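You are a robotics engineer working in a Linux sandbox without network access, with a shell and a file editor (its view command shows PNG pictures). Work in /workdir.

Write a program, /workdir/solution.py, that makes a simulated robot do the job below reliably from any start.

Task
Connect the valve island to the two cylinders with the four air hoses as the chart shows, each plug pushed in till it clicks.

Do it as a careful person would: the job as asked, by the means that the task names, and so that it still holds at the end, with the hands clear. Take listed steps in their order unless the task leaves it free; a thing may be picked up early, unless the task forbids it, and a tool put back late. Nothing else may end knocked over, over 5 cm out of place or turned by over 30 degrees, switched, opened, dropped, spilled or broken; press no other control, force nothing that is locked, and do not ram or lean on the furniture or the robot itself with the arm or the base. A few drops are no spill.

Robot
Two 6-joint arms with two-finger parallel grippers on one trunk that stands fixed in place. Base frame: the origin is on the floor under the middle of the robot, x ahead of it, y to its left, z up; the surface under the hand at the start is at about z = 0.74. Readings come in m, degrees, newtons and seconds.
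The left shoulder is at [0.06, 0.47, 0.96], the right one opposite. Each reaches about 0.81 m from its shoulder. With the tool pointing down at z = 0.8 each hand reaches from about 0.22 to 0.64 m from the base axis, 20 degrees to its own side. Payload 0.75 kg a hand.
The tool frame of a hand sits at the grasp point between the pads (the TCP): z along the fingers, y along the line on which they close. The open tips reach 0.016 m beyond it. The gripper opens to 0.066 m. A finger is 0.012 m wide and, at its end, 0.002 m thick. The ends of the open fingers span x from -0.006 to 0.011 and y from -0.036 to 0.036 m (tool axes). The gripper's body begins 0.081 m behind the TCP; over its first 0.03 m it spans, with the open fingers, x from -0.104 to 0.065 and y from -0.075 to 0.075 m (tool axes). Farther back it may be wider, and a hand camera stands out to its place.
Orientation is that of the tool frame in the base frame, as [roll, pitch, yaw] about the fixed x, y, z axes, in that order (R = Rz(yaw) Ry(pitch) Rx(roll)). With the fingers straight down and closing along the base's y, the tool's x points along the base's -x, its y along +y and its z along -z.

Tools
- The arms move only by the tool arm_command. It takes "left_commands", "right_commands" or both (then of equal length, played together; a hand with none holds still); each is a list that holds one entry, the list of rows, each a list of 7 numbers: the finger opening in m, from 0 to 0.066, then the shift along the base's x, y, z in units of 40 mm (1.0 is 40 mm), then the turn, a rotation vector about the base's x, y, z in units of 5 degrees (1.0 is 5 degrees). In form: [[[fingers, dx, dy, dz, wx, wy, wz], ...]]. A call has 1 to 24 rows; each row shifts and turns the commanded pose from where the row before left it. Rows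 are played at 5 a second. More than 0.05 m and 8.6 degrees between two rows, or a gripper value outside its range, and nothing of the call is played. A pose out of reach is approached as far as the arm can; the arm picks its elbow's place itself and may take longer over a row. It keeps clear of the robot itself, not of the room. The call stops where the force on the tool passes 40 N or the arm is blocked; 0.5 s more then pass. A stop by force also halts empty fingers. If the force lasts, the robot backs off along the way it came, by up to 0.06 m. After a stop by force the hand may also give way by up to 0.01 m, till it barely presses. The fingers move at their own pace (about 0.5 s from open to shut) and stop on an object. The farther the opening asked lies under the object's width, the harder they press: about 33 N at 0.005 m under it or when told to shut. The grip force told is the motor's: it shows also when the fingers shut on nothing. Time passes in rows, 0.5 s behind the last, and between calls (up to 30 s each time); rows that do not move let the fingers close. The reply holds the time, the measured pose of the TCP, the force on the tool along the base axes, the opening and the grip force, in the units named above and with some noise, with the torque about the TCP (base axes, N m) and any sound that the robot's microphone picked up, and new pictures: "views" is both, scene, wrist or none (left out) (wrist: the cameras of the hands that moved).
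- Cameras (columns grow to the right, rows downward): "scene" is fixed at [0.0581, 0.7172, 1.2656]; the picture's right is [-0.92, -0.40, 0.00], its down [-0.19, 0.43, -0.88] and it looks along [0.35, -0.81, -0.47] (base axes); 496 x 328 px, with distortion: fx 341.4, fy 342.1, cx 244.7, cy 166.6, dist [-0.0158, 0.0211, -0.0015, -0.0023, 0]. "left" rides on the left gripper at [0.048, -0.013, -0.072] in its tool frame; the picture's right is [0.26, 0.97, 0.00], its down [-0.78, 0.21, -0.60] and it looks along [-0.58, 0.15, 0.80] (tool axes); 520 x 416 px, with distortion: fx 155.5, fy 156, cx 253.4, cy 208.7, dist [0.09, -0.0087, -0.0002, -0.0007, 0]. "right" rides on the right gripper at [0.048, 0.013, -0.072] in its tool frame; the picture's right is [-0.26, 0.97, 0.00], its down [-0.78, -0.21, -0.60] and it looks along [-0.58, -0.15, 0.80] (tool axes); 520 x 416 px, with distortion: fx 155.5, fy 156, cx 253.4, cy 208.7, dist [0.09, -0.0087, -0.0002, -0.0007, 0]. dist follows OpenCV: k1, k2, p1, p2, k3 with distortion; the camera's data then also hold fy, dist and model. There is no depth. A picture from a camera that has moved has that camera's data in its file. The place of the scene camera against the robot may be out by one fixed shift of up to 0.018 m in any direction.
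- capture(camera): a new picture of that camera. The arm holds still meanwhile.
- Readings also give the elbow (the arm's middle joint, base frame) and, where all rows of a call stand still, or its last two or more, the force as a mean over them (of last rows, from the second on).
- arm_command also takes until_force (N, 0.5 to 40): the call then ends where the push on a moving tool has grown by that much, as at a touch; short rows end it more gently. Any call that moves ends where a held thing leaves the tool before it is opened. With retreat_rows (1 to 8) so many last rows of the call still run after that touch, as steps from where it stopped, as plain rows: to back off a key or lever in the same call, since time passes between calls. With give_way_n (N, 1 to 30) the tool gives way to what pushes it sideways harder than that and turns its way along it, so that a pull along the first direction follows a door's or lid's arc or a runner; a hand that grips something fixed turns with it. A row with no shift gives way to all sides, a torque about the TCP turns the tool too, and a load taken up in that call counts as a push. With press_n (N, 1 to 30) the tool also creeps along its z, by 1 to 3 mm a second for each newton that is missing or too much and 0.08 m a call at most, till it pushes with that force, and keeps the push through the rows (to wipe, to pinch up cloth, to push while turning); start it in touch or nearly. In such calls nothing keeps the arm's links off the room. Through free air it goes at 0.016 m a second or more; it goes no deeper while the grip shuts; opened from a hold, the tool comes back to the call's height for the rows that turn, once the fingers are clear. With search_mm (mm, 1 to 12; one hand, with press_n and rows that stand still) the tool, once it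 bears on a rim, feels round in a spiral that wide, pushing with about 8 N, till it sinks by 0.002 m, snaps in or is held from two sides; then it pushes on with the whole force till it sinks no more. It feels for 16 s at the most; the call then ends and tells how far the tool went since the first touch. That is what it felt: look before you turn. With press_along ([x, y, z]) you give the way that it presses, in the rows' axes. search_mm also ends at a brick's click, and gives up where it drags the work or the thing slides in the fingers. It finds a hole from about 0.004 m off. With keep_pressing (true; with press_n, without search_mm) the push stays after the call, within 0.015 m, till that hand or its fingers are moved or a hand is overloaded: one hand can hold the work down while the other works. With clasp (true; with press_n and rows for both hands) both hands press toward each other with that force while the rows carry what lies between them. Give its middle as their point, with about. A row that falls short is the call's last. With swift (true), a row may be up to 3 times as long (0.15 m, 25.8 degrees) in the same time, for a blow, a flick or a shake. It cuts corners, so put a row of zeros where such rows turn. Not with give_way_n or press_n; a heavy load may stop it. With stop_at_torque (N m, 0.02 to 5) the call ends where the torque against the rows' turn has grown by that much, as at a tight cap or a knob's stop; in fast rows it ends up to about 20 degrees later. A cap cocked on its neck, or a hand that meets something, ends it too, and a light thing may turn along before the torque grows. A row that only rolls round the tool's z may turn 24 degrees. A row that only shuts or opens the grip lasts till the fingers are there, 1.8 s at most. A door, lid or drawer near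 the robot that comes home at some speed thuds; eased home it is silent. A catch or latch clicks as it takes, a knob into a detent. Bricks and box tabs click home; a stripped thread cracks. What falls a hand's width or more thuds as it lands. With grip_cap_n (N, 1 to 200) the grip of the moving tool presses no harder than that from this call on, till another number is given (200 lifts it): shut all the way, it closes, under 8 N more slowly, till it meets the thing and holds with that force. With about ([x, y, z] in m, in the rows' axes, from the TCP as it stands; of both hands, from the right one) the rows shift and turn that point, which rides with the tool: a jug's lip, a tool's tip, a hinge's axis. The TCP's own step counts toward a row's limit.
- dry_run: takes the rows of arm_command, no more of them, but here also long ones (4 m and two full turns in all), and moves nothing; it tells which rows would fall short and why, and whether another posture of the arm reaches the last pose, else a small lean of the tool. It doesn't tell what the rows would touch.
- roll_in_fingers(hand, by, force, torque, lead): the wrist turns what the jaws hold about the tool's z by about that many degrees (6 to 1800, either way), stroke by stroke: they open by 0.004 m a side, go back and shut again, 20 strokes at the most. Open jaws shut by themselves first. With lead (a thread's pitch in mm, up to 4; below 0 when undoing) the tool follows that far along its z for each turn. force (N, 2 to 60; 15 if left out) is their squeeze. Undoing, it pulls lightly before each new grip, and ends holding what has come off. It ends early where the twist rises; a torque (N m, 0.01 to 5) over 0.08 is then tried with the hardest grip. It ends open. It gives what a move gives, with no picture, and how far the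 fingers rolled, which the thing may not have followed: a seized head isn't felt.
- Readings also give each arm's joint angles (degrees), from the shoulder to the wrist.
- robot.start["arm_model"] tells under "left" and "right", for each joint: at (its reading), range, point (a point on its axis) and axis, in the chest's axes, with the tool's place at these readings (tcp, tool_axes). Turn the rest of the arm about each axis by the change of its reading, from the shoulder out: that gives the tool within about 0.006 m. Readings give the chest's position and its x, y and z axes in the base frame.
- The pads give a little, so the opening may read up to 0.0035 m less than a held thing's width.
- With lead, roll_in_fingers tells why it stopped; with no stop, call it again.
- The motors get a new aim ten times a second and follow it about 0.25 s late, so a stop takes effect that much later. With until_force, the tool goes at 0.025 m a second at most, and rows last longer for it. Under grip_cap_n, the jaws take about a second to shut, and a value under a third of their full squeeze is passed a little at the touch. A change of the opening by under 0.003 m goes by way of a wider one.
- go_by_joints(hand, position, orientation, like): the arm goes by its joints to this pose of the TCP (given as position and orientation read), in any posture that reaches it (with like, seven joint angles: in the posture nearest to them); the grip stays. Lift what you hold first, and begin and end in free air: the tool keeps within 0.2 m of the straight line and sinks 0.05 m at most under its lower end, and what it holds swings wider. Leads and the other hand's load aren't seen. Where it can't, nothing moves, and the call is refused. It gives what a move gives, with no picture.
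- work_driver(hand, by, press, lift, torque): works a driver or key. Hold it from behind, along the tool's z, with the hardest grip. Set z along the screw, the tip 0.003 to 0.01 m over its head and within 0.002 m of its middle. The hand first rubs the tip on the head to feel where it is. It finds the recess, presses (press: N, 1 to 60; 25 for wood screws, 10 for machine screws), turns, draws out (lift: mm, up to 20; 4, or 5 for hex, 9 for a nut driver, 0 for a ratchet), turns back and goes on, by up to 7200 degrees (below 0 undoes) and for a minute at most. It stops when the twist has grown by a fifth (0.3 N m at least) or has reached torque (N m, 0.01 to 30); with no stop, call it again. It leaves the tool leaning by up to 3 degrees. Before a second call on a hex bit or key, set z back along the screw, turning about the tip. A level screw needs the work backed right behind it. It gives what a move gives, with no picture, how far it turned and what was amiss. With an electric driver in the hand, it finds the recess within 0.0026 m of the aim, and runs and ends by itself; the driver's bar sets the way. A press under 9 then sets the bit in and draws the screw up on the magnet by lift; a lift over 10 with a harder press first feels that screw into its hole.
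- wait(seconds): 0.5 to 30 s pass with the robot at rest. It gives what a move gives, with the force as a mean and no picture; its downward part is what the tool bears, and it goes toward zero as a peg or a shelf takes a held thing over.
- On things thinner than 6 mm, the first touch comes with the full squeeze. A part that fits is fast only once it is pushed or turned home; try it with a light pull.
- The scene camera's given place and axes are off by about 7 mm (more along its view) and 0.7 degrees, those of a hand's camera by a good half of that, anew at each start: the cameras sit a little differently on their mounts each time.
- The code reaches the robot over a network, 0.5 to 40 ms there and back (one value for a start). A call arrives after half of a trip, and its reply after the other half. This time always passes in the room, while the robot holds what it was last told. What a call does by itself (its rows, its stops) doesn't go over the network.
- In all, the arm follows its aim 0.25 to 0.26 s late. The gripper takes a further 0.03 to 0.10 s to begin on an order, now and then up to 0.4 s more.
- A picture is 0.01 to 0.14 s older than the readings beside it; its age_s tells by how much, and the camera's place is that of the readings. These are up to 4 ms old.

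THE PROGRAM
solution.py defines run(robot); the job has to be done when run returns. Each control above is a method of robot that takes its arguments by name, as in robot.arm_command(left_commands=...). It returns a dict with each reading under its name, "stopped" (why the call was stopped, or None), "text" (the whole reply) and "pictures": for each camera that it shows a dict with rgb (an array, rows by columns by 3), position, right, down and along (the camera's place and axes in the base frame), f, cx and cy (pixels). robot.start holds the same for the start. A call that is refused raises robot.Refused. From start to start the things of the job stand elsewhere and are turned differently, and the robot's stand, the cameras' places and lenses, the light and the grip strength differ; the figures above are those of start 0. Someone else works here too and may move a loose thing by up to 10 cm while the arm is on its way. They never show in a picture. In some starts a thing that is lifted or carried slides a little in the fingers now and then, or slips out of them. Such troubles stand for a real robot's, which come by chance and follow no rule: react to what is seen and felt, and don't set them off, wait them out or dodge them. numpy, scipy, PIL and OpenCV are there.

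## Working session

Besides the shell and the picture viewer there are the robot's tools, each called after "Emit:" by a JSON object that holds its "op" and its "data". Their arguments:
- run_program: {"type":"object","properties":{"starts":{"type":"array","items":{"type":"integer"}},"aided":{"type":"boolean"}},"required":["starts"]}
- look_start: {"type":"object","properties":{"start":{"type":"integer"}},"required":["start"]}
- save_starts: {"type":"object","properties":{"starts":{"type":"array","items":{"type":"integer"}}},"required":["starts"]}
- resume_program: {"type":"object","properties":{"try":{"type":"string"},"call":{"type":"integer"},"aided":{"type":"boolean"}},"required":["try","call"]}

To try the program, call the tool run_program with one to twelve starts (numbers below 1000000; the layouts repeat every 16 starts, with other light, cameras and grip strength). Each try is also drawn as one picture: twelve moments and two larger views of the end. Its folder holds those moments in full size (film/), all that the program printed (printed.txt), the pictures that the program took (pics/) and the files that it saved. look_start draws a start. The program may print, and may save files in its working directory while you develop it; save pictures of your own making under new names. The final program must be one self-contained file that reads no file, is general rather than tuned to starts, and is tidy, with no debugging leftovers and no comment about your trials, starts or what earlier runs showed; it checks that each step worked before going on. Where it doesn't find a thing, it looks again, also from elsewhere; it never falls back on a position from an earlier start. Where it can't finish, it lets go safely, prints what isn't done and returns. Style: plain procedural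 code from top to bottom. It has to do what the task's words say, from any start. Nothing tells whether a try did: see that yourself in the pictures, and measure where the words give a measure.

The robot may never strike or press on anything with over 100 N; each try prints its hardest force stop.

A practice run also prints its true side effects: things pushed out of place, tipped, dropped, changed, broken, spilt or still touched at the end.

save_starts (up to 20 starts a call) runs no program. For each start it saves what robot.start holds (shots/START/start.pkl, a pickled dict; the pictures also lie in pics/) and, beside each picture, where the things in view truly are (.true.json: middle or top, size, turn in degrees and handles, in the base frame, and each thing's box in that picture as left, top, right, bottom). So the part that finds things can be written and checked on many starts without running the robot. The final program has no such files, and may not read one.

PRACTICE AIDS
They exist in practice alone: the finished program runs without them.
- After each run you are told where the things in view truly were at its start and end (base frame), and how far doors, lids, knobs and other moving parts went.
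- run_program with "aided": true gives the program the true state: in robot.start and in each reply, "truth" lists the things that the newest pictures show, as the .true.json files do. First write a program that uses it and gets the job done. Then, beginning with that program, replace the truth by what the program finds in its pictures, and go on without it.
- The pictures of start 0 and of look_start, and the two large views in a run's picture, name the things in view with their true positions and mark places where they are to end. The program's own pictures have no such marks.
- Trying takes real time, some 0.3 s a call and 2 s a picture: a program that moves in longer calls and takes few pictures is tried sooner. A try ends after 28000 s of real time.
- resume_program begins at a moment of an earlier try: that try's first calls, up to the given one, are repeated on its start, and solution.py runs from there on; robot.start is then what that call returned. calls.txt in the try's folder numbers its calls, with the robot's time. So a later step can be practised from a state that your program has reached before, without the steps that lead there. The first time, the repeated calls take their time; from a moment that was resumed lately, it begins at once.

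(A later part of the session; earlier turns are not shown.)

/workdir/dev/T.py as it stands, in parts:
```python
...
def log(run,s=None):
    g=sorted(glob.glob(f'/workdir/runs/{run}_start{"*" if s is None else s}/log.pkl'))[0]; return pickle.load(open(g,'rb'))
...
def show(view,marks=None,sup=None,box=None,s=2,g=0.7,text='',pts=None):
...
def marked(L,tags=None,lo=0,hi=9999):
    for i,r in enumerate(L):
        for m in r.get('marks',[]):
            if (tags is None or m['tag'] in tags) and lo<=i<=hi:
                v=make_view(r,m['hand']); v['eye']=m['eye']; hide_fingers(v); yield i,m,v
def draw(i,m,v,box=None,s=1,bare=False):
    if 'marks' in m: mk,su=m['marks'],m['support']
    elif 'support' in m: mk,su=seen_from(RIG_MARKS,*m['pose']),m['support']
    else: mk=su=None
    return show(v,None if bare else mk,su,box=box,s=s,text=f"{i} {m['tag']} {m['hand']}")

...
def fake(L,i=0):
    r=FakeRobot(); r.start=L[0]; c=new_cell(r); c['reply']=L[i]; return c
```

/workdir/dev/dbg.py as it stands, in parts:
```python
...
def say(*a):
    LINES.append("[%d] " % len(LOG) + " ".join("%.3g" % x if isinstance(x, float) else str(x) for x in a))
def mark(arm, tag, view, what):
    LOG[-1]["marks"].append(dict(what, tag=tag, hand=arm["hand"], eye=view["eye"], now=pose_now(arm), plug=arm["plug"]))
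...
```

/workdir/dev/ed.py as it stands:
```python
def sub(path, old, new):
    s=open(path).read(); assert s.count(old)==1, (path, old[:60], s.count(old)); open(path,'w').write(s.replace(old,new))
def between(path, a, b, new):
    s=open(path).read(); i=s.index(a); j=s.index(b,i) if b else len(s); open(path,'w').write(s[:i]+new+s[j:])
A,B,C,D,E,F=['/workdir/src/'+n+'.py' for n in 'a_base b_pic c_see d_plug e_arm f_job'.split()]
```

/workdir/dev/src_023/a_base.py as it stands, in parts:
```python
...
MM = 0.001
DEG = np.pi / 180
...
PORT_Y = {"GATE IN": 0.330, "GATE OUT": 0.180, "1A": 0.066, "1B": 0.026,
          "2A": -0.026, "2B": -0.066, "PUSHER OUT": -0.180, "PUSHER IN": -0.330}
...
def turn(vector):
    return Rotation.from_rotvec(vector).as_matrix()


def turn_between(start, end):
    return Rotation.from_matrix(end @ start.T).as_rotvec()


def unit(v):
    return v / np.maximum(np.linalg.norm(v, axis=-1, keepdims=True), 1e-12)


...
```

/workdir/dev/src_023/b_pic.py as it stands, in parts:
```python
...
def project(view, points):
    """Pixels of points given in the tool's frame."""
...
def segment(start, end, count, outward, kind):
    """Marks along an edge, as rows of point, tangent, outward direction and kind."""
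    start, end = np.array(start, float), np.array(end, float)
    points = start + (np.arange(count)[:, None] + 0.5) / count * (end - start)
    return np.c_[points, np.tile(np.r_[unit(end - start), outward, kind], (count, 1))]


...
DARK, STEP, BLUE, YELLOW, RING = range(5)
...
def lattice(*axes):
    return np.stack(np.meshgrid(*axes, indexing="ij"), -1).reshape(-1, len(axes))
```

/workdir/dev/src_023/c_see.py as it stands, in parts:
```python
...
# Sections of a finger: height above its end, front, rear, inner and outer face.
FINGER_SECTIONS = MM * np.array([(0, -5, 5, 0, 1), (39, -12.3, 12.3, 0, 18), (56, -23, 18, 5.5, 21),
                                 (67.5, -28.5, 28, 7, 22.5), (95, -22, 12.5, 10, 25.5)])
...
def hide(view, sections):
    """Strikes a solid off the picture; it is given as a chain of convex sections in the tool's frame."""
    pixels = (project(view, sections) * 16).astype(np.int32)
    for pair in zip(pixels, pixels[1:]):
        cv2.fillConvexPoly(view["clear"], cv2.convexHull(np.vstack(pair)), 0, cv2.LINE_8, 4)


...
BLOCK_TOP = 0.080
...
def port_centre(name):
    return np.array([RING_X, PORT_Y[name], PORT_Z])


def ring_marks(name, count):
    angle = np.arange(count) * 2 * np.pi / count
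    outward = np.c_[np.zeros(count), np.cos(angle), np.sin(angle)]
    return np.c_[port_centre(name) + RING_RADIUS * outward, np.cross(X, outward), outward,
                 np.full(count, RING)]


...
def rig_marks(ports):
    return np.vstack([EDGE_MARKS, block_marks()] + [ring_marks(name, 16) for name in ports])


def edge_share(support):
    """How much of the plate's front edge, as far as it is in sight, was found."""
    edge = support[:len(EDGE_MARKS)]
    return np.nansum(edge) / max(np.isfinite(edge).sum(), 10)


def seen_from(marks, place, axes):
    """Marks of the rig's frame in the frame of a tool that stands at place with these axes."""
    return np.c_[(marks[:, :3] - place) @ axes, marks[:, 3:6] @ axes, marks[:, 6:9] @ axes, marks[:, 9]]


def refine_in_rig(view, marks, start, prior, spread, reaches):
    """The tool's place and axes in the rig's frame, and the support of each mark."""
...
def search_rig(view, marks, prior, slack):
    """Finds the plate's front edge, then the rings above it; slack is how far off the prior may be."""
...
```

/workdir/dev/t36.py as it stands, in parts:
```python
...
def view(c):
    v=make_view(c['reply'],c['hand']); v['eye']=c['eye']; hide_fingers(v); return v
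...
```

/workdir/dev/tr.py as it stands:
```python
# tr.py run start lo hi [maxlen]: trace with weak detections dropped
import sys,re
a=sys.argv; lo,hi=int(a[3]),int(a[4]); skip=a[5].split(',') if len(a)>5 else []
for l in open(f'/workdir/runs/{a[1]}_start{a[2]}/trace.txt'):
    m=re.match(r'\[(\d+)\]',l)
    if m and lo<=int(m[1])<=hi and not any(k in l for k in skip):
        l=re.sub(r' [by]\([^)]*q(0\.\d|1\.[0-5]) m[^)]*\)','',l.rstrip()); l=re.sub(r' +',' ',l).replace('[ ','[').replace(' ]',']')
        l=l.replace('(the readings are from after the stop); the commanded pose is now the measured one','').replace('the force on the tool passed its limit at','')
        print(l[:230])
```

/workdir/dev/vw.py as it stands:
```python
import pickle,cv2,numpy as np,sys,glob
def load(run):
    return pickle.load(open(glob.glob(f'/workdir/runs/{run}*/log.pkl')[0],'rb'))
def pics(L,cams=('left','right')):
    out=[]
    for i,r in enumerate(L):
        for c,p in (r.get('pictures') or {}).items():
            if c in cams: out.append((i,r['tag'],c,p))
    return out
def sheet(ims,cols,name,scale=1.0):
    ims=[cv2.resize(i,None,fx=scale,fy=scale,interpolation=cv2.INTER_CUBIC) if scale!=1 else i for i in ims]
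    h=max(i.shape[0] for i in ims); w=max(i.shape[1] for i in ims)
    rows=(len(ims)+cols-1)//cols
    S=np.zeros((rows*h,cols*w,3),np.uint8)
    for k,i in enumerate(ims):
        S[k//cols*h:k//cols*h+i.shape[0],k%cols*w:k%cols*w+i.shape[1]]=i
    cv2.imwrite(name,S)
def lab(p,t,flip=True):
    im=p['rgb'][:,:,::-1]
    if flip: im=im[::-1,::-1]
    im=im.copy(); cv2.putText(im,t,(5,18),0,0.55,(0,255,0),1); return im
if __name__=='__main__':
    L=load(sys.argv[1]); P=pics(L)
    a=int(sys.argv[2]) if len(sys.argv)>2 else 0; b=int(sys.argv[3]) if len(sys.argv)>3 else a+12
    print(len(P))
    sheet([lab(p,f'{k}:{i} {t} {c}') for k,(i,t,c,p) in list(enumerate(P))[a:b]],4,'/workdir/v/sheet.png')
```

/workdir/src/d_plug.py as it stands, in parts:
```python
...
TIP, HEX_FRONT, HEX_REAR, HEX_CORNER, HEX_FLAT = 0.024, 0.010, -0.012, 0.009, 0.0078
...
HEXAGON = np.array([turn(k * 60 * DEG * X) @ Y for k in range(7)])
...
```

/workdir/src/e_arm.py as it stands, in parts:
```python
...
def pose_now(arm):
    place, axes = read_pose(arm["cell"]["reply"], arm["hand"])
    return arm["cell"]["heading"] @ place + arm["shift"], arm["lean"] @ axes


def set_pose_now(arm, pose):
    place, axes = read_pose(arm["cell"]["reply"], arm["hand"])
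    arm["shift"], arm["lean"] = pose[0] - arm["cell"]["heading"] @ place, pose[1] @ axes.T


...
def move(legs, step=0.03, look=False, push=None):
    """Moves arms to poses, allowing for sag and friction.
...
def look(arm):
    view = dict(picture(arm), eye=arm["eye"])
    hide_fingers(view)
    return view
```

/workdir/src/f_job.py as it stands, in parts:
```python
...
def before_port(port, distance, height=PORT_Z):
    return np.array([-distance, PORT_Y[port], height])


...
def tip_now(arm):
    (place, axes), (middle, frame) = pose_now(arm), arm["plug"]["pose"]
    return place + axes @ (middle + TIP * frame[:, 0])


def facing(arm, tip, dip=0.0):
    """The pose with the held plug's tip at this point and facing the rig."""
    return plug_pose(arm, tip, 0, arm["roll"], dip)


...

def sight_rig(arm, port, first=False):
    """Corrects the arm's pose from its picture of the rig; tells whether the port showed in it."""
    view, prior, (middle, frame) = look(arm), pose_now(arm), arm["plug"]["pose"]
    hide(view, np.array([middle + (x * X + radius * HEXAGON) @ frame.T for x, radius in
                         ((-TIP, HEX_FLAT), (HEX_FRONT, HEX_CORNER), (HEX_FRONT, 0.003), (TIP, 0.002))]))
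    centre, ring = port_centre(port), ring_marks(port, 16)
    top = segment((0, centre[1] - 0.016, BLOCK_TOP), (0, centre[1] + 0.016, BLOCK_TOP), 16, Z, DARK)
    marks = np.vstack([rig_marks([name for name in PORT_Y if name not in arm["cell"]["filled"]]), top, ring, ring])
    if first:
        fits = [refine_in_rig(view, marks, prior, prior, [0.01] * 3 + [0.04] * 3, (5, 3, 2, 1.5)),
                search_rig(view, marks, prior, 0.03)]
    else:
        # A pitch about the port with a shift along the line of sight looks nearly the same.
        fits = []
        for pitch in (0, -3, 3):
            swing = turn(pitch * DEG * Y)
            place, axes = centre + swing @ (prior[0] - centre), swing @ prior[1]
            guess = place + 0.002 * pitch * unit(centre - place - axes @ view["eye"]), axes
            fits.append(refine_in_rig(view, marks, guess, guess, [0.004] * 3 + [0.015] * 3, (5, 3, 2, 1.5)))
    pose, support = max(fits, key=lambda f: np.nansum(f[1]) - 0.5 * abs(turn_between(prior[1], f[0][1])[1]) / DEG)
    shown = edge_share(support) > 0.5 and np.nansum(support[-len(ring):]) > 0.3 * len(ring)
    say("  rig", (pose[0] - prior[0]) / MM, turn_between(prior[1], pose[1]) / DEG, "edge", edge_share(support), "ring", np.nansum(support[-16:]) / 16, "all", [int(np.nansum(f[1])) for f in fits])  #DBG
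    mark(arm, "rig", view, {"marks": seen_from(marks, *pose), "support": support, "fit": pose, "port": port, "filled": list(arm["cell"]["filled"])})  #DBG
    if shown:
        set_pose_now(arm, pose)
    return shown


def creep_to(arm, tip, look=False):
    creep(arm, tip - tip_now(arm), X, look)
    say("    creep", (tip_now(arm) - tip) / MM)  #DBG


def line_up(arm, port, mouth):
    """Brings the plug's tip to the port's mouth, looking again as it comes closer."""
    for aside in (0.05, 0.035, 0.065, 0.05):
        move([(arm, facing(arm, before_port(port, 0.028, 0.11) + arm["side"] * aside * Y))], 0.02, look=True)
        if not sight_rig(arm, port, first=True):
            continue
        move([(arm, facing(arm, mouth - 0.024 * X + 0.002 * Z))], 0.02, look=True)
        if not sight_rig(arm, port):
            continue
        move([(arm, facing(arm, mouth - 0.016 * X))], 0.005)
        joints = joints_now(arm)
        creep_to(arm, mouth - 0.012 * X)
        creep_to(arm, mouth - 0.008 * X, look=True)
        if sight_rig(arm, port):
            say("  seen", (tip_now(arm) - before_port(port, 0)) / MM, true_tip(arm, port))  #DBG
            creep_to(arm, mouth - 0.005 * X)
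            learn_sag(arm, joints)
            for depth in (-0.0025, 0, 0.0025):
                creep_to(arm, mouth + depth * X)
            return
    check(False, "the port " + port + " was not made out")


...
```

```bash
cd /workdir; python dev/tr.py 026 24 0 130 "sees,creep,push,lower" | cut -c1-190; for s in 17 22 31; do echo == $s; grep -B9 "not made out" runs/026_start$s/trace.txt | cut -c1-170; done
```

```text
[1] left eye [41.4 -17. -72.3] rig [-136.3 133.1 196.6] 0.997 4.42
[1] right eye [48.9 9.3 -77.2] rig [-146.6 -217.9 194.2] 0.997 4.95
[3] right take yellow [-208.8 -323.2 8.2] -86.1 lean 0 room [30. 30.] berth -0.15 0.323
[11] down [0.9 0.8 3.3] F[-1 2 0] seen z 9.6
[12] grasped [-1.5 -0. 10.9] off [1.3 0.5 3.4] 0.0167
[15] drawn 0.41 y(-226 171 7.7 y93 q2.4 m0.5) [array([30., 30.])]
[26] left take yellow [-229.4 169.2 7.2] 95.5 lean -16 room [30. 30.] berth -0.15 0.169
[36] down [-0.9 0.4 -4.1] F[0 -1 3] seen z 6.2
[37] grasped [-0.8 -0. 14.5] off [-1.2 0.2 -3.9] 0.0143
[40] left held [-4.2 0.3 16.] tilt 19.2 yaw 0.9 roll 29 boot 0.86 metal 0.84 tip 1.65 w 14.3 reach 24.1
[40] FAILED the plug sat badly in the fingers
[63] drawn 0.416 y(-142 165 7.7 y90 q2.4 m0.7) [array([30. , 18.7])]
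[64] left take yellow [-146.4 165. 6.9] 88.3 lean 0 room [30. 17.6] berth -0.15 0.165
[72] down [0.1 0.7 1.] F[-2 1 2] seen z 3.1
[73] grasped [-0.4 0. 10.6] off [0.2 0.7 1.1] 0.0167
[76] left held [-2.1 0.3 12.1] tilt 17.2 yaw 1.1 roll 2 boot 0.82 metal 0.70 tip 1.50 w 16.7 reach 19.1
[76] try 1B 0 -0.3 error [0. 0. 0.] roll -0
[77] rig [0.9 0.2 1.6] [0.4 -0.2 0.2] edge 0.996 ring 0.935 all [221, 221]
[78] rig [3.2 1. -0.1] [-0. -0.1 -0.1] edge 0.995 ring 0.243 all [80, 74, 76]
[79] rig [0.9 0.4 0.1] [0.1 0.2 -0.1] edge 0.997 ring 0.466 all [191, 191]
[80] rig [2.2 0.9 0.3] [-0.1 -0.3 0.] edge 0.993 ring 0.242 all [79, 73, 78]
[81] rig [-1.1 -0.1 -0.4] [-0.1 -0.2 0.1] edge 0.996 ring 0.919 all [225, 225]
[82] rig [3.7 0.6 0.9] [-0.1 0. -0.2] edge 0.995 ring 0.244 all [79, 72, 74]
[83] rig [0.9 -0.3 0.] [0. 0. -0.] edge 0.997 ring 0.973 all [221, 221]
[84] rig [2.3 0.8 0.3] [0.1 -0.3 0.] edge 0.996 ring 0.185 all [73, 70, 70]
[84] FAILED the port 1B was not made out
[108] drawn 0.41 y(-141 170 7.6 y80 q2.4 m0.7) [array([30., 22.])]
[109] left take yellow [-148.2 165.1 7.2] 78.5 lean 0 room [30. 19.1] berth -0.15 0.165
[117] down [0.2 0.5 0.2] F[1 -4 3] seen z 3.8
[118] grasped [-1. -0. 10.7] off [-0. 0.2 0.2] 0.0167
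[121] left held [-1.9 0.1 10.7] tilt 17.7 yaw 1.1 roll 2 boot 0.83 metal 0.71 tip 1.51 w 16.7 reach 18.9
[121] try 1B 0 -0.3 error [0. 0. 0.] roll -0
[122] rig [1.1 0.7 1.5] [0.4 -0.2 0.2] edge 0.996 ring 0.933 all [219, 219]
[123] rig [3. 1.2 -0.2] [0. -0.3 0.1] edge 0.995 ring 0.245 all [81, 75, 77]
[124] rig [1. 0.1 0.1] [-0. 0. -0.1] edge 0.997 ring 0.627 all [203, 203]
[125] rig [1.6 0.7 0.2] [0.1 -0.1 -0.1] edge 0.993 ring 0.181 all [76, 70, 73]
[126] rig [-1.4 -0.4 -0.3] [-0. -0.1 0.1] edge 0.997 ring 0.973 all [227, 227]
[127] rig [3.4 1.2 0.4] [0. -0. -0.1] edge 0.996 ring 0.245 all [78, 70, 75]
[128] rig [0.6 0.2 0.3] [0. 0.1 -0.1] edge 0.996 ring 0.965 all [220, 220]
[129] rig [2.8 1. -0.2] [-0. -0.2 -0.1] edge 0.996 ring 0.244 all [78, 74, 77]
[129] FAILED the port 1B was not made out
== 17
[321]  try PUSHER IN 0 -0.3 error [0. 0. 0.] roll 0
[322]   rig [ -7.5 -17.1  -3.1] [ 1.  -1.4  1.7] edge 0.996 ring 0.941 all [20, 105]
[323]   rig [ 3.1  1.  -1.9] [-0.1 -0.   0.5] edge 0.996 ring 0.0164 all [45, 41, 41]
[324]   rig [-0.6  2.5  3.2] [-0.1 -0.1 -0.4] edge 0.996 ring 0.944 all [100, 100]
[325]   rig [-7.8 -1.2  0.3] [-0.4 -3.1  0.4] edge 0.996 ring 0 all [30, 34, 30]
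[326]   rig [ 1.2 -2.2 -3.1] [0.2 0.1 0.3] edge 0.997 ring 0.938 all [111, 100]
[327]   rig [ 2.8  1.6 -2.6] [-0.3 -0.2  0.5] edge 0.992 ring 0.00955 all [42, 40, 40]
[328]   rig [-1.   1.7  1.8] [-0.2 -0.2 -0.2] edge 0.997 ring 0.939 all [106, 106]
[329]   rig [ 7.3  1.2 -3.8] [-0.7  2.5  0.2] edge 0.996 ring 0.0406 all [32, 35, 43]
[329] FAILED the port PUSHER IN was not made out
== 22
[379]  try GATE IN 0 -0.3 error [0. 0. 0.] roll -0
[380]   rig [-2.2  9.2  2.5] [-3.2 -3.2 -1.7] edge 0.998 ring 0.939 all [41, 108]
[381]   rig [ 2.  -1.1 -3.7] [ 0.5 -0.2 -0.1] edge 0.995 ring 0 all [42, 31, 40]
[382]   rig [-0.9 -2.1  2.2] [-0.3  0.5  0. ] edge 0.998 ring 0.611 all [79, 82]
[383]   rig [ 7.4 -4.1 -3.8] [ 0.4  2.9 -0.5] edge 0.991 ring 0.292 all [33, 36, 39]
[384]   rig [ 1.3  1.6 -2.6] [-0.2 -0.3 -0.1] edge 0.998 ring 0.89 all [87, 87]
[385]   rig [ 2.2 -1.2 -3. ] [ 0.5 -0.1 -0.4] edge 0.997 ring 0.0669 all [43, 30, 37]
[386]   rig [-1.1 -0.5  1.5] [0.1 0.2 0.1] edge 0.998 ring 0.94 all [100, 99]
[387]   rig [ 8.3 -2.4 -4. ] [ 0.6  3.  -0.3] edge 0.996 ring 0.124 all [33, 33, 45]
[387] FAILED the port GATE IN was not made out
== 31
[224]  try 2B 0 -0.3 error [0. 0. 0.] roll 0
[225]   rig [-0.1 -4.4 -2.9] [-0.8  0.8  0.2] edge 0.949 ring 0.99 all [90, 198]
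[226]   rig [ 2.8  0.1 -0.5] [ 0.1 -0.5  0. ] edge 0.939 ring 0.287 all [115, 96, 95]
[227]   rig [ 1.2  0.1 -0.2] [ 0.  -0.3 -0.1] edge 0.968 ring 0.989 all [223, 223]
[228]   rig [ 1.1 -0.1 -0.2] [ 0.1 -0.3  0.2] edge 0.942 ring 0.299 all [114, 97, 96]
[229]   rig [-1.8  0.1 -0. ] [-0.1  0.1  0.1] edge 0.968 ring 0.99 all [229, 229]
[230]   rig [ 2.7 -0.6 -0.1] [ 0.2 -0.4  0.1] edge 0.943 ring 0.296 all [112, 96, 100]
[231]   rig [0.9 0.  0. ] [ 0.1 -0.1 -0. ] edge 0.964 ring 0.985 all [224, 224]
[232]   rig [ 1.8 -0.3 -0.7] [ 0.  -0.3  0.1] edge 0.939 ring 0.178 all [110, 93, 96]
[232] FAILED the port 2B was not made out
```

```bash
cd /workdir; python - <<'E'
import sys; sys.path.insert(0,'dev')
from T import *
ims=[]
for s,i in ((24,78),(17,323),(22,381),(31,226)):
    L=log('026',s)
    for j,m,v in marked(L,['rig'],i,i):
        c=project(v,seen_from(ring_marks(m['port'],4),*m['fit'])[:,:3]).mean(0); x,y=int(519-c[0]),int(415-c[1])
        box=(x-48,y-45,x+48,y+45)
        ims.append((draw(j,m,v,box,4,True),draw(j,m,v,box,4)))
cv2.imwrite('v/a.png',np.vstack([np.hstack([a for a,b in ims]),np.hstack([b for a,b in ims])]))
E
```

```text
(no output)
```

View /workdir/v/a.png

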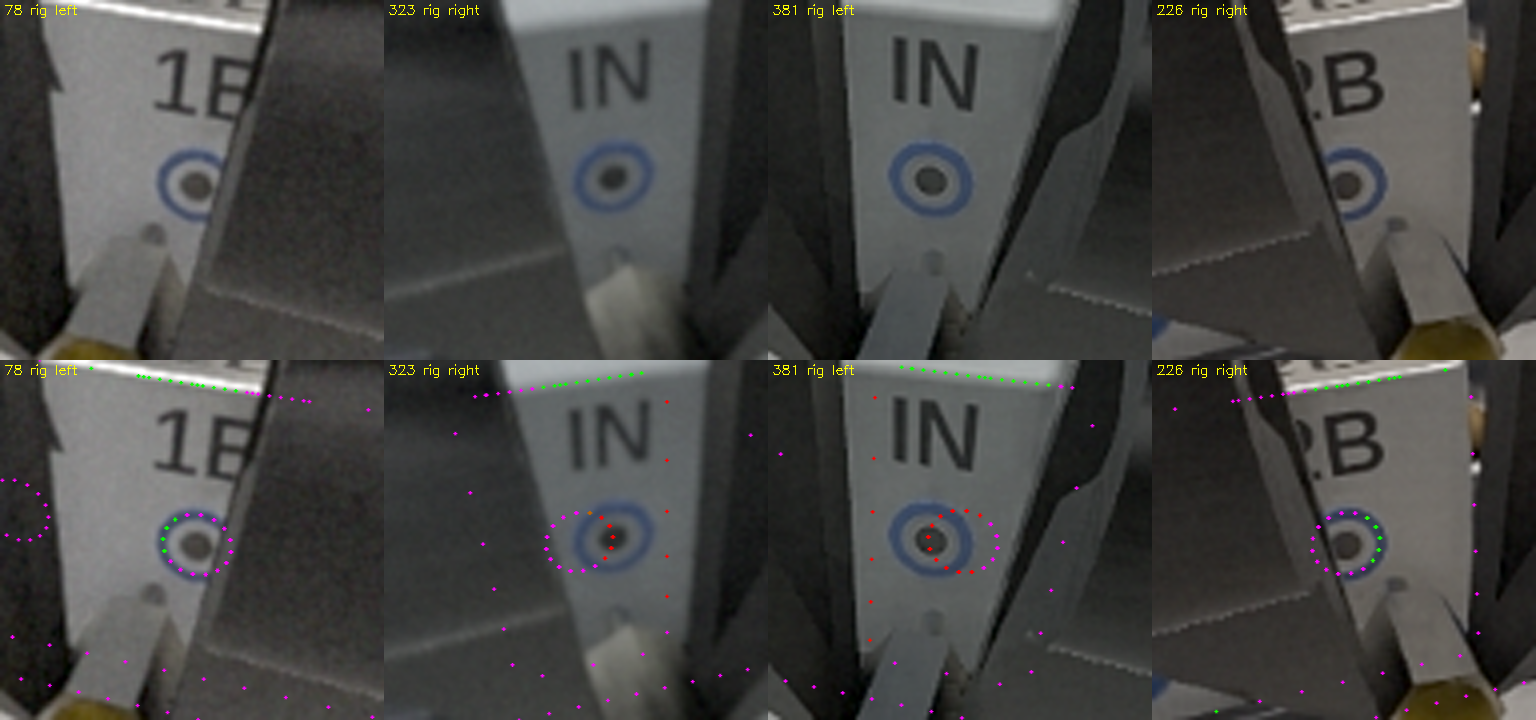

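```bash
cd /workdir; python - <<'E'
import sys; sys.path.insert(0,'dev')
from T import *
ims=[]
for s,i in ((24,78),(24,77),(31,226),(22,381),(17,323),(17,322)):
    L=log('026',s)
    for j,m,v in marked(L,['rig'],i,i):
        im=show(v,s=2,g=0.5,box=(130,20,390,280),text=f"{s} {i} eye {np.round(v['eye']*1000)}")
        c=cv2.resize(v['clear'][::-1,::-1][20:280,130:390],None,fx=2,fy=2,interpolation=cv2.INTER_NEAREST)
        e=cv2.morphologyEx(c,cv2.MORPH_GRADIENT,np.ones((2,2),np.uint8))>0
        im[e]=(0,0,255); ims.append(im)
sheet(ims,3,'v/a.png')
E
```

```text
(no output)
```

View /workdir/v/a.png

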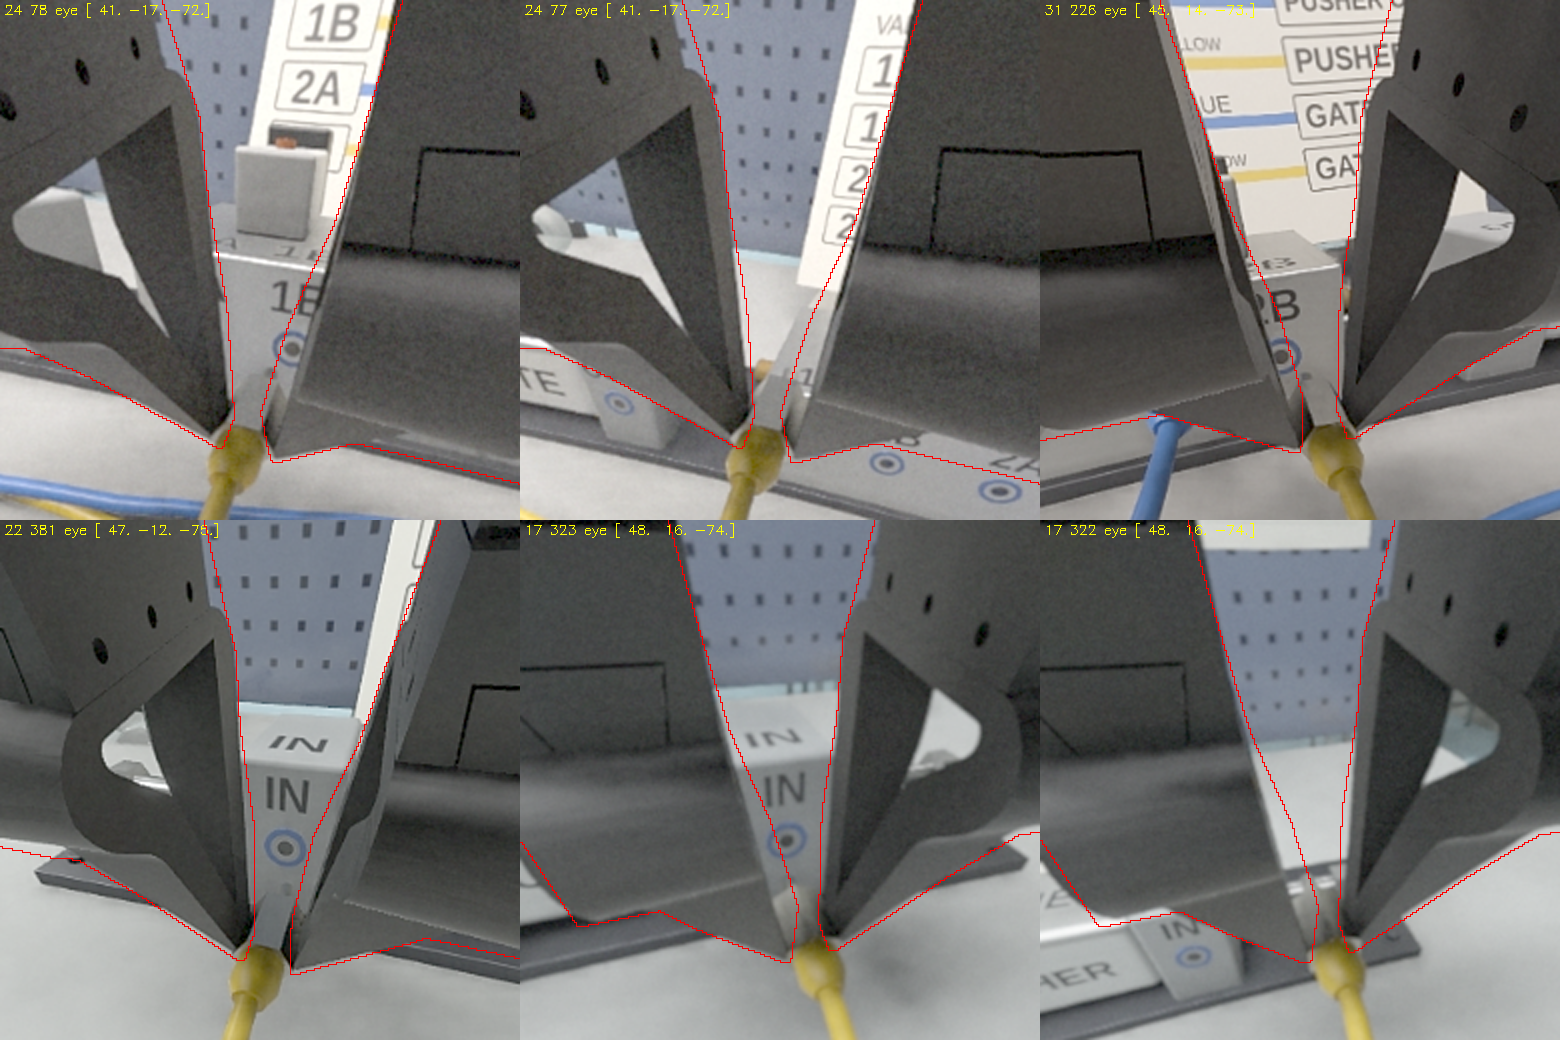

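```bash
cd /workdir; python - <<'E'
exec(open('/workdir/dev/ed.py').read())
sub(C,'[(0, -5, 5, 0, 1), (39, -12.3, 12.3, 0, 18),','[(0, -5, 5, 0.5, 1), (39, -12.3, 12.3, 3, 18),')
E
python - <<'E'
import sys; sys.path.insert(0,'dev')
from T import *
ims=[]
for s,i,t in ((24,78,'rig'),(24,4,'ends'),(31,226,'rig'),(22,381,'rig'),(17,323,'rig'),(17,2,'ends')):
    L=log('026',s)
    for j,m,v in marked(L,[t],i,i):
        im=show(v,s=2,g=0.5,box=(130,20,390,280),text=f"{s} {i} eye {np.round(v['eye']*1000)}")
        c=cv2.resize(v['clear'][::-1,::-1][20:280,130:390],None,fx=2,fy=2,interpolation=cv2.INTER_NEAREST)
        e=cv2.morphologyEx(c,cv2.MORPH_GRADIENT,np.ones((2,2),np.uint8))>0
        im[e]=(0,0,255); ims.append(im)
sheet(ims,3,'v/a.png')
E
```

```text
(no output)
```

View /workdir/v/a.png

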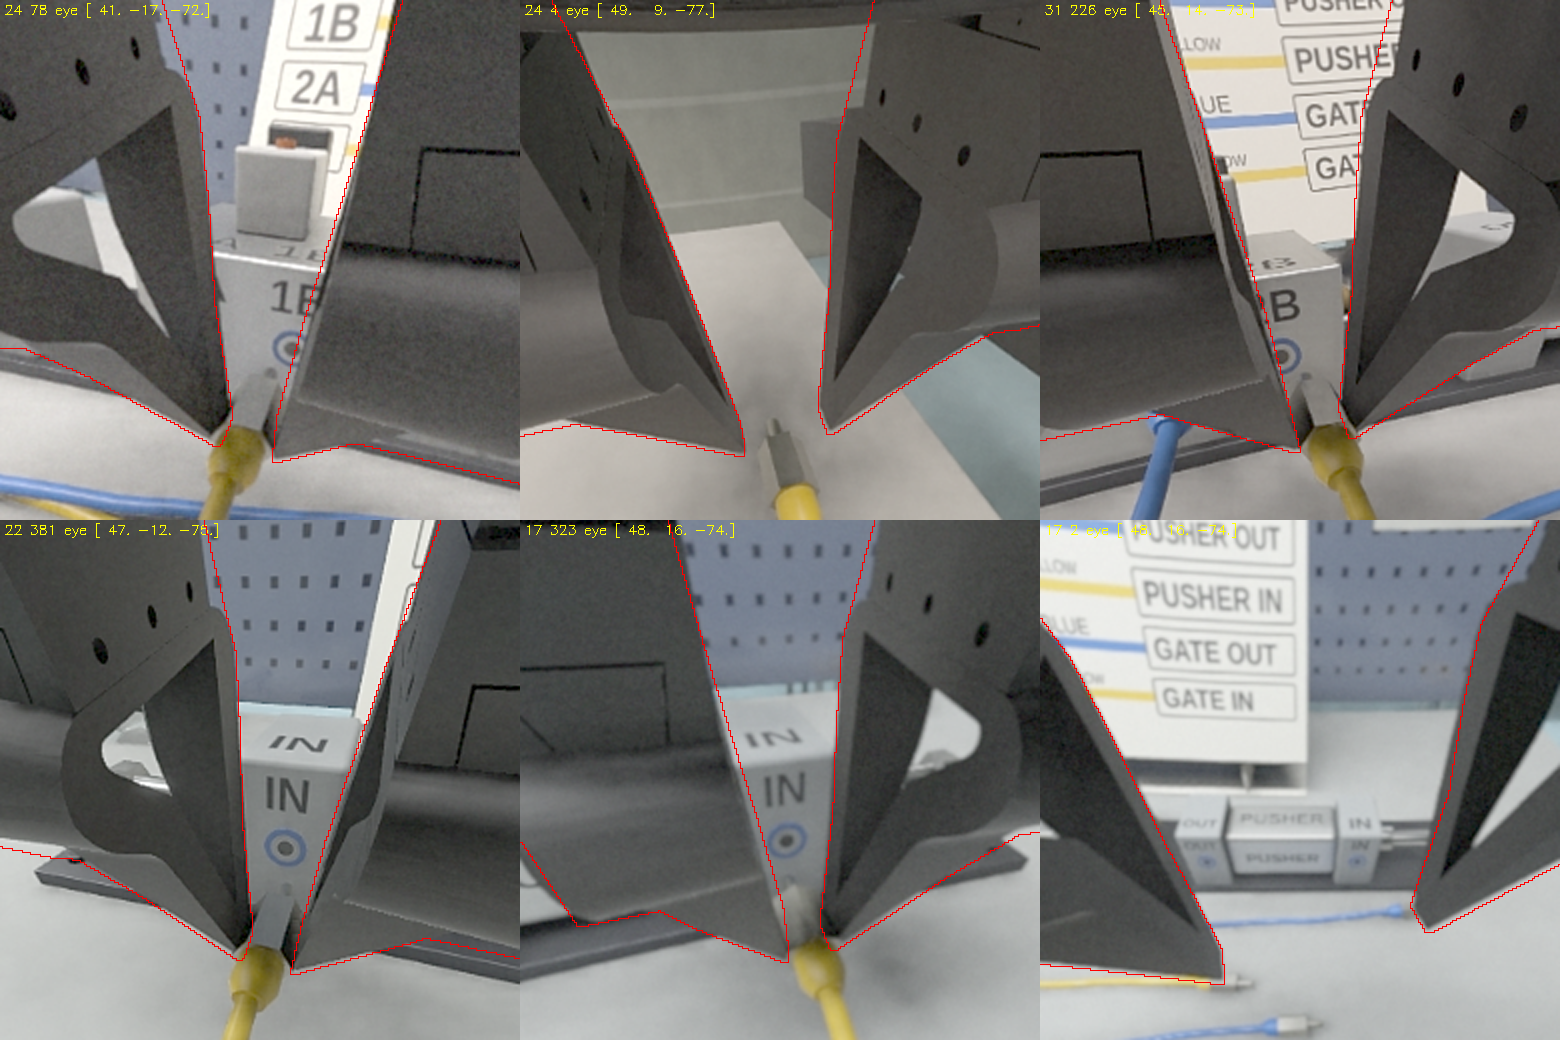

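```bash
cd /workdir; python - <<'E'
exec(open('/workdir/dev/ed.py').read())
between(F,'def sight_rig','def creep_to','''def sight_rig(arm, port, guesses=None):
    """Corrects the arm's pose from its picture of the rig; tells whether the port showed in it.

    Guesses are sideways errors of the pose to start from; without them the rig is searched for.
    """
    view, prior, (middle, frame) = look(arm), pose_now(arm), arm["plug"]["pose"]
    hide(view, np.array([middle + (x * X + radius * HEXAGON) @ frame.T for x, radius in
                         ((-TIP, HEX_FLAT), (HEX_FRONT, HEX_CORNER), (HEX_FRONT, 0.003), (TIP, 0.002))]))
    centre, ring = port_centre(port), ring_marks(port, 16)
    top = segment((0, centre[1] - 0.016, BLOCK_TOP), (0, centre[1] + 0.016, BLOCK_TOP), 16, Z, DARK)
    marks = np.vstack([rig_marks([name for name in PORT_Y if name not in arm["cell"]["filled"]]), top, ring, ring])
    if guesses is None:
        fits = [refine_in_rig(view, marks, prior, prior, [0.01] * 3 + [0.04] * 3, (5, 3, 2, 1.5)),
                search_rig(view, marks, prior, 0.03)]
    else:
        # A pitch about the port with a shift along the line of sight looks nearly the same.
        fits = []
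        for pitch, aside in lattice([0, -3, 3], guesses):
            swing = turn(pitch * DEG * Y)
            place, axes = centre + swing @ (prior[0] - centre) + aside * Y, swing @ prior[1]
            guess = place + 0.002 * pitch * unit(centre - place - axes @ view["eye"]), axes
            fits.append(refine_in_rig(view, marks, guess, guess, [0.004] * 3 + [0.015] * 3, (5, 3, 2, 1.5)))
    pose, support = max(fits, key=lambda f: np.nansum(f[1]) - 0.5 * abs(turn_between(prior[1], f[0][1])[1]) / DEG)
    shown = edge_share(support) > 0.5 and np.nansum(support[-len(ring):]) > 0.3 * len(ring)
    say("  rig", (pose[0] - prior[0]) / MM, turn_between(prior[1], pose[1]) / DEG, "edge", edge_share(support), "ring", np.nansum(support[-16:]) / 16, "all", int(np.nansum(support)))  #DBG
    mark(arm, "rig", view, {"marks": seen_from(marks, *pose), "support": support, "fit": pose, "port": port, "filled": list(arm["cell"]["filled"]), "guesses": guesses})  #DBG
    if shown:
        set_pose_now(arm, pose)
    return shown


''')
sub(F,'''    for aside in (0.05, 0.035, 0.065, 0.05):
        move([(arm, facing(arm, before_port(port, 0.028, 0.11) + arm["side"] * aside * Y))], 0.02, look=True)
        if not sight_rig(arm, port, first=True):
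            continue
        move([(arm, facing(arm, mouth - 0.024 * X + 0.002 * Z))], 0.02, look=True)
        if not sight_rig(arm, port):
            continue''','''    for high, low in arm["side"] * np.array([(50, -3), (35, -9), (65, 4), (45, -3)]) * MM:
        move([(arm, facing(arm, before_port(port, 0.028, 0.11) + high * Y))], 0.02, look=True)
        if not sight_rig(arm, port):
            continue
        move([(arm, facing(arm, mouth + [-0.024, low, 0.002]))], 0.02, look=True)
        if not sight_rig(arm, port, [0, -0.005, 0.005, -0.01, 0.01]):
            continue''')
sub(F,'''        if sight_rig(arm, port):
            say("  seen"''','''        if sight_rig(arm, port, [0]):
            say("  seen"''')
E
cat > dev/t40.py <<'E'
import sys,time; sys.path.insert(0,'dev')
from T import *
def replay(L,i,m,g):
    c=fake(L,i); arm=c[m['hand']]; arm['eye']=m['eye']; arm['plug']=m['plug']; c['filled']=m['filled']
    set_pose_now(arm,m['now']); ok=sight_rig(arm,m['port'],g); return ok,pose_now(arm),arm
for s in map(int,sys.argv[2].split(',')):
    L=log(sys.argv[1],s); out=[]
    for i,r in enumerate(L):
        for m in r['marks']:
            if m['tag']!='rig': continue
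            mid,fr=m['plug']['pose']; tip=m['now'][0]+m['now'][1]@(mid+TIP*fr[:,0])
            if tip[2]>0.08: continue
            second=tip[0]<-0.015
            t=time.time(); ok,p,arm=replay(L,i,m,[0,-.005,.005,-.01,.01] if second else [0]); t=time.time()-t
            was=np.nansum(m['support'][-16:])>4.8
            d=(tip_now(arm)-m['fit'][0]-m['fit'][1]@(mid+TIP*fr[:,0]))/MM
            if not ok or not was or np.abs(d).max()>0.7: out.append(f"{i}{'ab'[not second]} {m['port']} was {int(was)} now {int(ok)} d{d.round(1)}")
    print(s,'t %.2f'%t,'; '.join(out))
E
python dev/t40.py 026 17,22,24,31,19
```

```text
17 t 0.05 323a PUSHER IN was 0 now 1 d[-0.7  7.5  0.5]; 325a PUSHER IN was 0 now 1 d[11.4  7.7 -7.3]; 327a PUSHER IN was 0 now 1 d[ 4.5  6.2 -1.2]; 329a PUSHER IN was 0 now 1 d[-3.8  6.2  1.3]; 360a PUSHER IN was 0 now 1 d[ 0.9  4.5 -0.3]; 379b PUSHER IN was 1 now 0 d[-0.3  0.3  0.4]; 420a GATE IN was 0 now 1 d[0.4 5.  0.1]; 422a GATE IN was 0 now 1 d[-0.   7.4 -0. ]; 438a GATE IN was 1 now 1 d[ 0.7  0.  -0.3]
22 t 0.06 170a 2B was 0 now 1 d[0.1 0.  0. ]; 302a PUSHER OUT was 0 now 1 d[0.1 0.1 0.1]; 304a PUSHER OUT was 0 now 1 d[ 3.9 -0.3 -0.2]; 341a PUSHER IN was 1 now 1 d[ 5.  -0.8 -1.7]; 344b PUSHER IN was 0 now 1 d[-0.1  0.1  0.5]; 349b PUSHER IN was 1 now 1 d[ 0.6 -0.3 -0.8]; 381a GATE IN was 0 now 1 d[ 4.3 -5.9 -0.8]; 383a GATE IN was 0 now 1 d[ 0.7 -0.6 -1. ]; 385a GATE IN was 0 now 1 d[ 4.1 -4.9 -0.6]; 387a GATE IN was 0 now 1 d[ 0.  -3.6 -0. ]; 422a GATE IN was 0 now 1 d[ 4.1 -7.1 -0.9]
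24 t 0.25 78a 1B was 0 now 1 d[ 0.1 -0.   0. ]; 80a 1B was 0 now 1 d[ 0.1 -0.   0.1]; 82a 1B was 0 now 1 d[ 0.2 -0.   0. ]; 84a 1B was 0 now 1 d[0.2 0.1 0.1]; 123a 1B was 0 now 1 d[ 0.3  0.  -0. ]; 125a 1B was 0 now 1 d[0.2 0.1 0. ]; 127a 1B was 0 now 1 d[ 0.1 -0.   0. ]; 129a 1B was 0 now 1 d[0.1 0.  0. ]; 197a 1B was 0 now 1 d[0.2 0.  0. ]; 199a 1B was 0 now 1 d[0.2 0.  0. ]; 201a 1B was 0 now 1 d[ 0.1 -0.   0. ]; 203a 1B was 0 now 1 d[0.2 0.1 0. ]; 243a 1B was 0 now 1 d[ 0.1 -0.1  0. ]; 245a 1B was 0 now 1 d[ 0.3  0.1 -0. ]; 247a 1B was 0 now 1 d[ 0.1 -0.1  0. ]; 249a 1B was 0 now 1 d[0.2 0.1 0.1]; 331a 1B was 0 now 1 d[ 0.3  0.1 -0. ]; 334a 1B was 0 now 1 d[ 0.1 -0.2  0. ]; 336a 1B was 0 now 1 d[ 0.1 -0.2  0. ]; 397a 1B was 0 now 1 d[ 0.2 -0.   0. ]; 399a 1B was 0 now 1 d[ 0.1 -0.1  0.1]; 401a 1B was 0 now 1 d[0.3 0.  0. ]; 403a 1B was 0 now 1 d[0.1 0.  0.1]
31 t 0.06 226a 2B was 0 now 1 d[-0.1 -0.   0.2]; 228a 2B was 0 now 1 d[-0.  -0.1  0.1]; 230a 2B was 0 now 1 d[0.  0.  0.1]; 232a 2B was 0 now 1 d[-0.1 -0.1  0.2]; 384a GATE OUT was 0 now 1 d[ 0.1 -0.1 -0. ]; 386a GATE OUT was 0 now 1 d[ 0.2 -0.2 -0. ]
19 t 0.08 102b 2A was 1 now 0 d[-1.1 -0.5  1.2]; 105b 2A was 1 now 0 d[ 0.1  0.4 -0.4]; 255b 1A was 1 now 0 d[ 0.3 -1.2 -0.2]; 258b 1A was 1 now 0 d[-0.8 -0.   0.3]; 369a PUSHER IN was 1 now 1 d[-2.3  0.2  0.3]; 408b GATE IN was 1 now 0 d[-0.5 -0.2  0.1]
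```

```bash
cd /workdir; python dev/tr.py 026 28 0 400 "sees,creep,push,lower,rig [,try,down,grasped,seen,seat" | cut -c1-170; cat dev/ss.py; python dev/ss.py 026 28 "" 3
```

```text
[4] right take yellow [-205.3 -269.1 7.1] -87 lean -4 room [30. 30.] berth -0.15 0.269
[16] drawn 0.41 y(-222 170 7.7 y94 q2.6 m0.8) y(-183 200 7.9 y103 q2.6 m0.8) [array([30., 30.]), array([30., 30.])]
[30] left take yellow [-223.5 172.5 7.5] 94.7 lean -12 room [30. 30.] berth -0.09 0.173
[43] left held [0.7 -0.1 15.7] tilt 13.8 yaw -0.0 roll 26 boot 0.95 metal 0.65 tip 1.29 w 14.6 reach 14.4
[43] FAILED the plug sat badly in the fingers
[65] drawn 0.41 y(-80 170 7.8 y79 q2.2 m0.5) y(-184 200 7.9 y102 q2.5 m0.8) [array([30., 21.]), array([30., 30.])]
[66] left take yellow [-81.9 171.5 7.7] 82.9 lean 0 room [30. 20.4] berth -0.09 0.172
[78] left held [1.9 0.1 9.8] tilt 14.9 yaw 0.9 roll -3 boot 0.84 metal 0.79 tip 1.53 w 16.7 reach 12.7
[93] RESULT 1B
[99] left take blue [-158.5 299.4 8.] 106 lean 0 room [30. 30.] berth -0.15 0.299
[111] drawn 0.41 b(-94 -165 7.7 y-76 q2.5 m0.6) [array([30., 30.])]
[124] right take blue [-94.3 -162.1 8.] -77.2 lean 0 room [30. 8.9] berth -0.15 0.162
[137] right held [0. 0. 9.2] tilt 14.6 yaw -0.1 roll -6 boot 0.90 metal 0.69 tip 1.44 w 17.2 reach 14.1
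[151] right held [0.3 -0.2 7.2] tilt 14.4 yaw 0.0 roll 29 boot 0.87 metal 0.39 tip 0.99 w 14.5 reach 13.2
[165] right held [0.4 -0.2 6.9] tilt 14.7 yaw -0.0 roll 35 boot 0.85 metal 0.54 tip 1.18 w 14.5 reach 13.2
[179] right held [0.4 -0.1 6.7] tilt 15.3 yaw 0.3 roll 29 boot 0.88 metal 0.39 tip 0.92 w 14.5 reach 13.6
[193] right held [0.8 -0.4 4.5] tilt 6.1 yaw -0.5 roll 31 boot 0.92 metal 0.72 tip 1.46 w 14.5 reach 6.08
[193] FAILED the plug sat badly in the fingers
[218] left take blue [-63.7 293.1 8.1] 93.4 lean 0 room [30. 30.] berth -0.06 0.293
[231] drawn 0.41 b(-50 -150 7.9 y-74 q2.7 m0.8) [array([30., 30.])]
[245] right take blue [-50.1 -153. 7.3] -74.1 lean 3.62 room [30. 30.] berth -0.06 0.153
[256] FAILED the plug slipped out of the fingers
[257] stopped: stopped in row 2 (right hand): the held thing left the tool; the commanded pose is now the measured one
[270] drawn 0.41 b(-63 -158 7.8 y-74 q2.2 m0.6) [array([30., 30.])]
[271] right take blue [-62.1 -160.5 7.3] -72.7 lean 0 room [30. 30.] berth -0.06 0.16
[283] right held [-0.9 -0.3 10.7] tilt 15.6 yaw -0.2 roll 1 boot 0.85 metal 0.69 tip 1.56 w 16.7 reach 16.3
[304] boot [10.8 2.2 6.3] 0.0122
[306] RESULT 2A
[342] FAILED no yellow plug was found
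[353] FAILED no yellow plug was found
# ss.py run start[,start..] [filter] [cols]: scene snapshots
import sys,glob,cv2,numpy as np
sys.path.insert(0,'/workdir/dev')
from vw import sheet
a=sys.argv[1:]+['','']
ims=[]
for s in a[1].split(','):
    for f in sorted(glob.glob(f'/workdir/runs/{a[0]}_start{s}/s_*.png')):
        if any(k in f.split('/')[-1] for k in a[2].split(',')):
            im=cv2.imread(f)[60:,40:400]; im=(255*(im/255.)**0.75).astype(np.uint8)
            cv2.putText(im,s+' '+f.split('/')[-1][2:-4],(4,14),0,.45,(0,255,255),1); ims.append(im)
sheet(ims,int(a[3] or 4),'/workdir/v/b.png')
```

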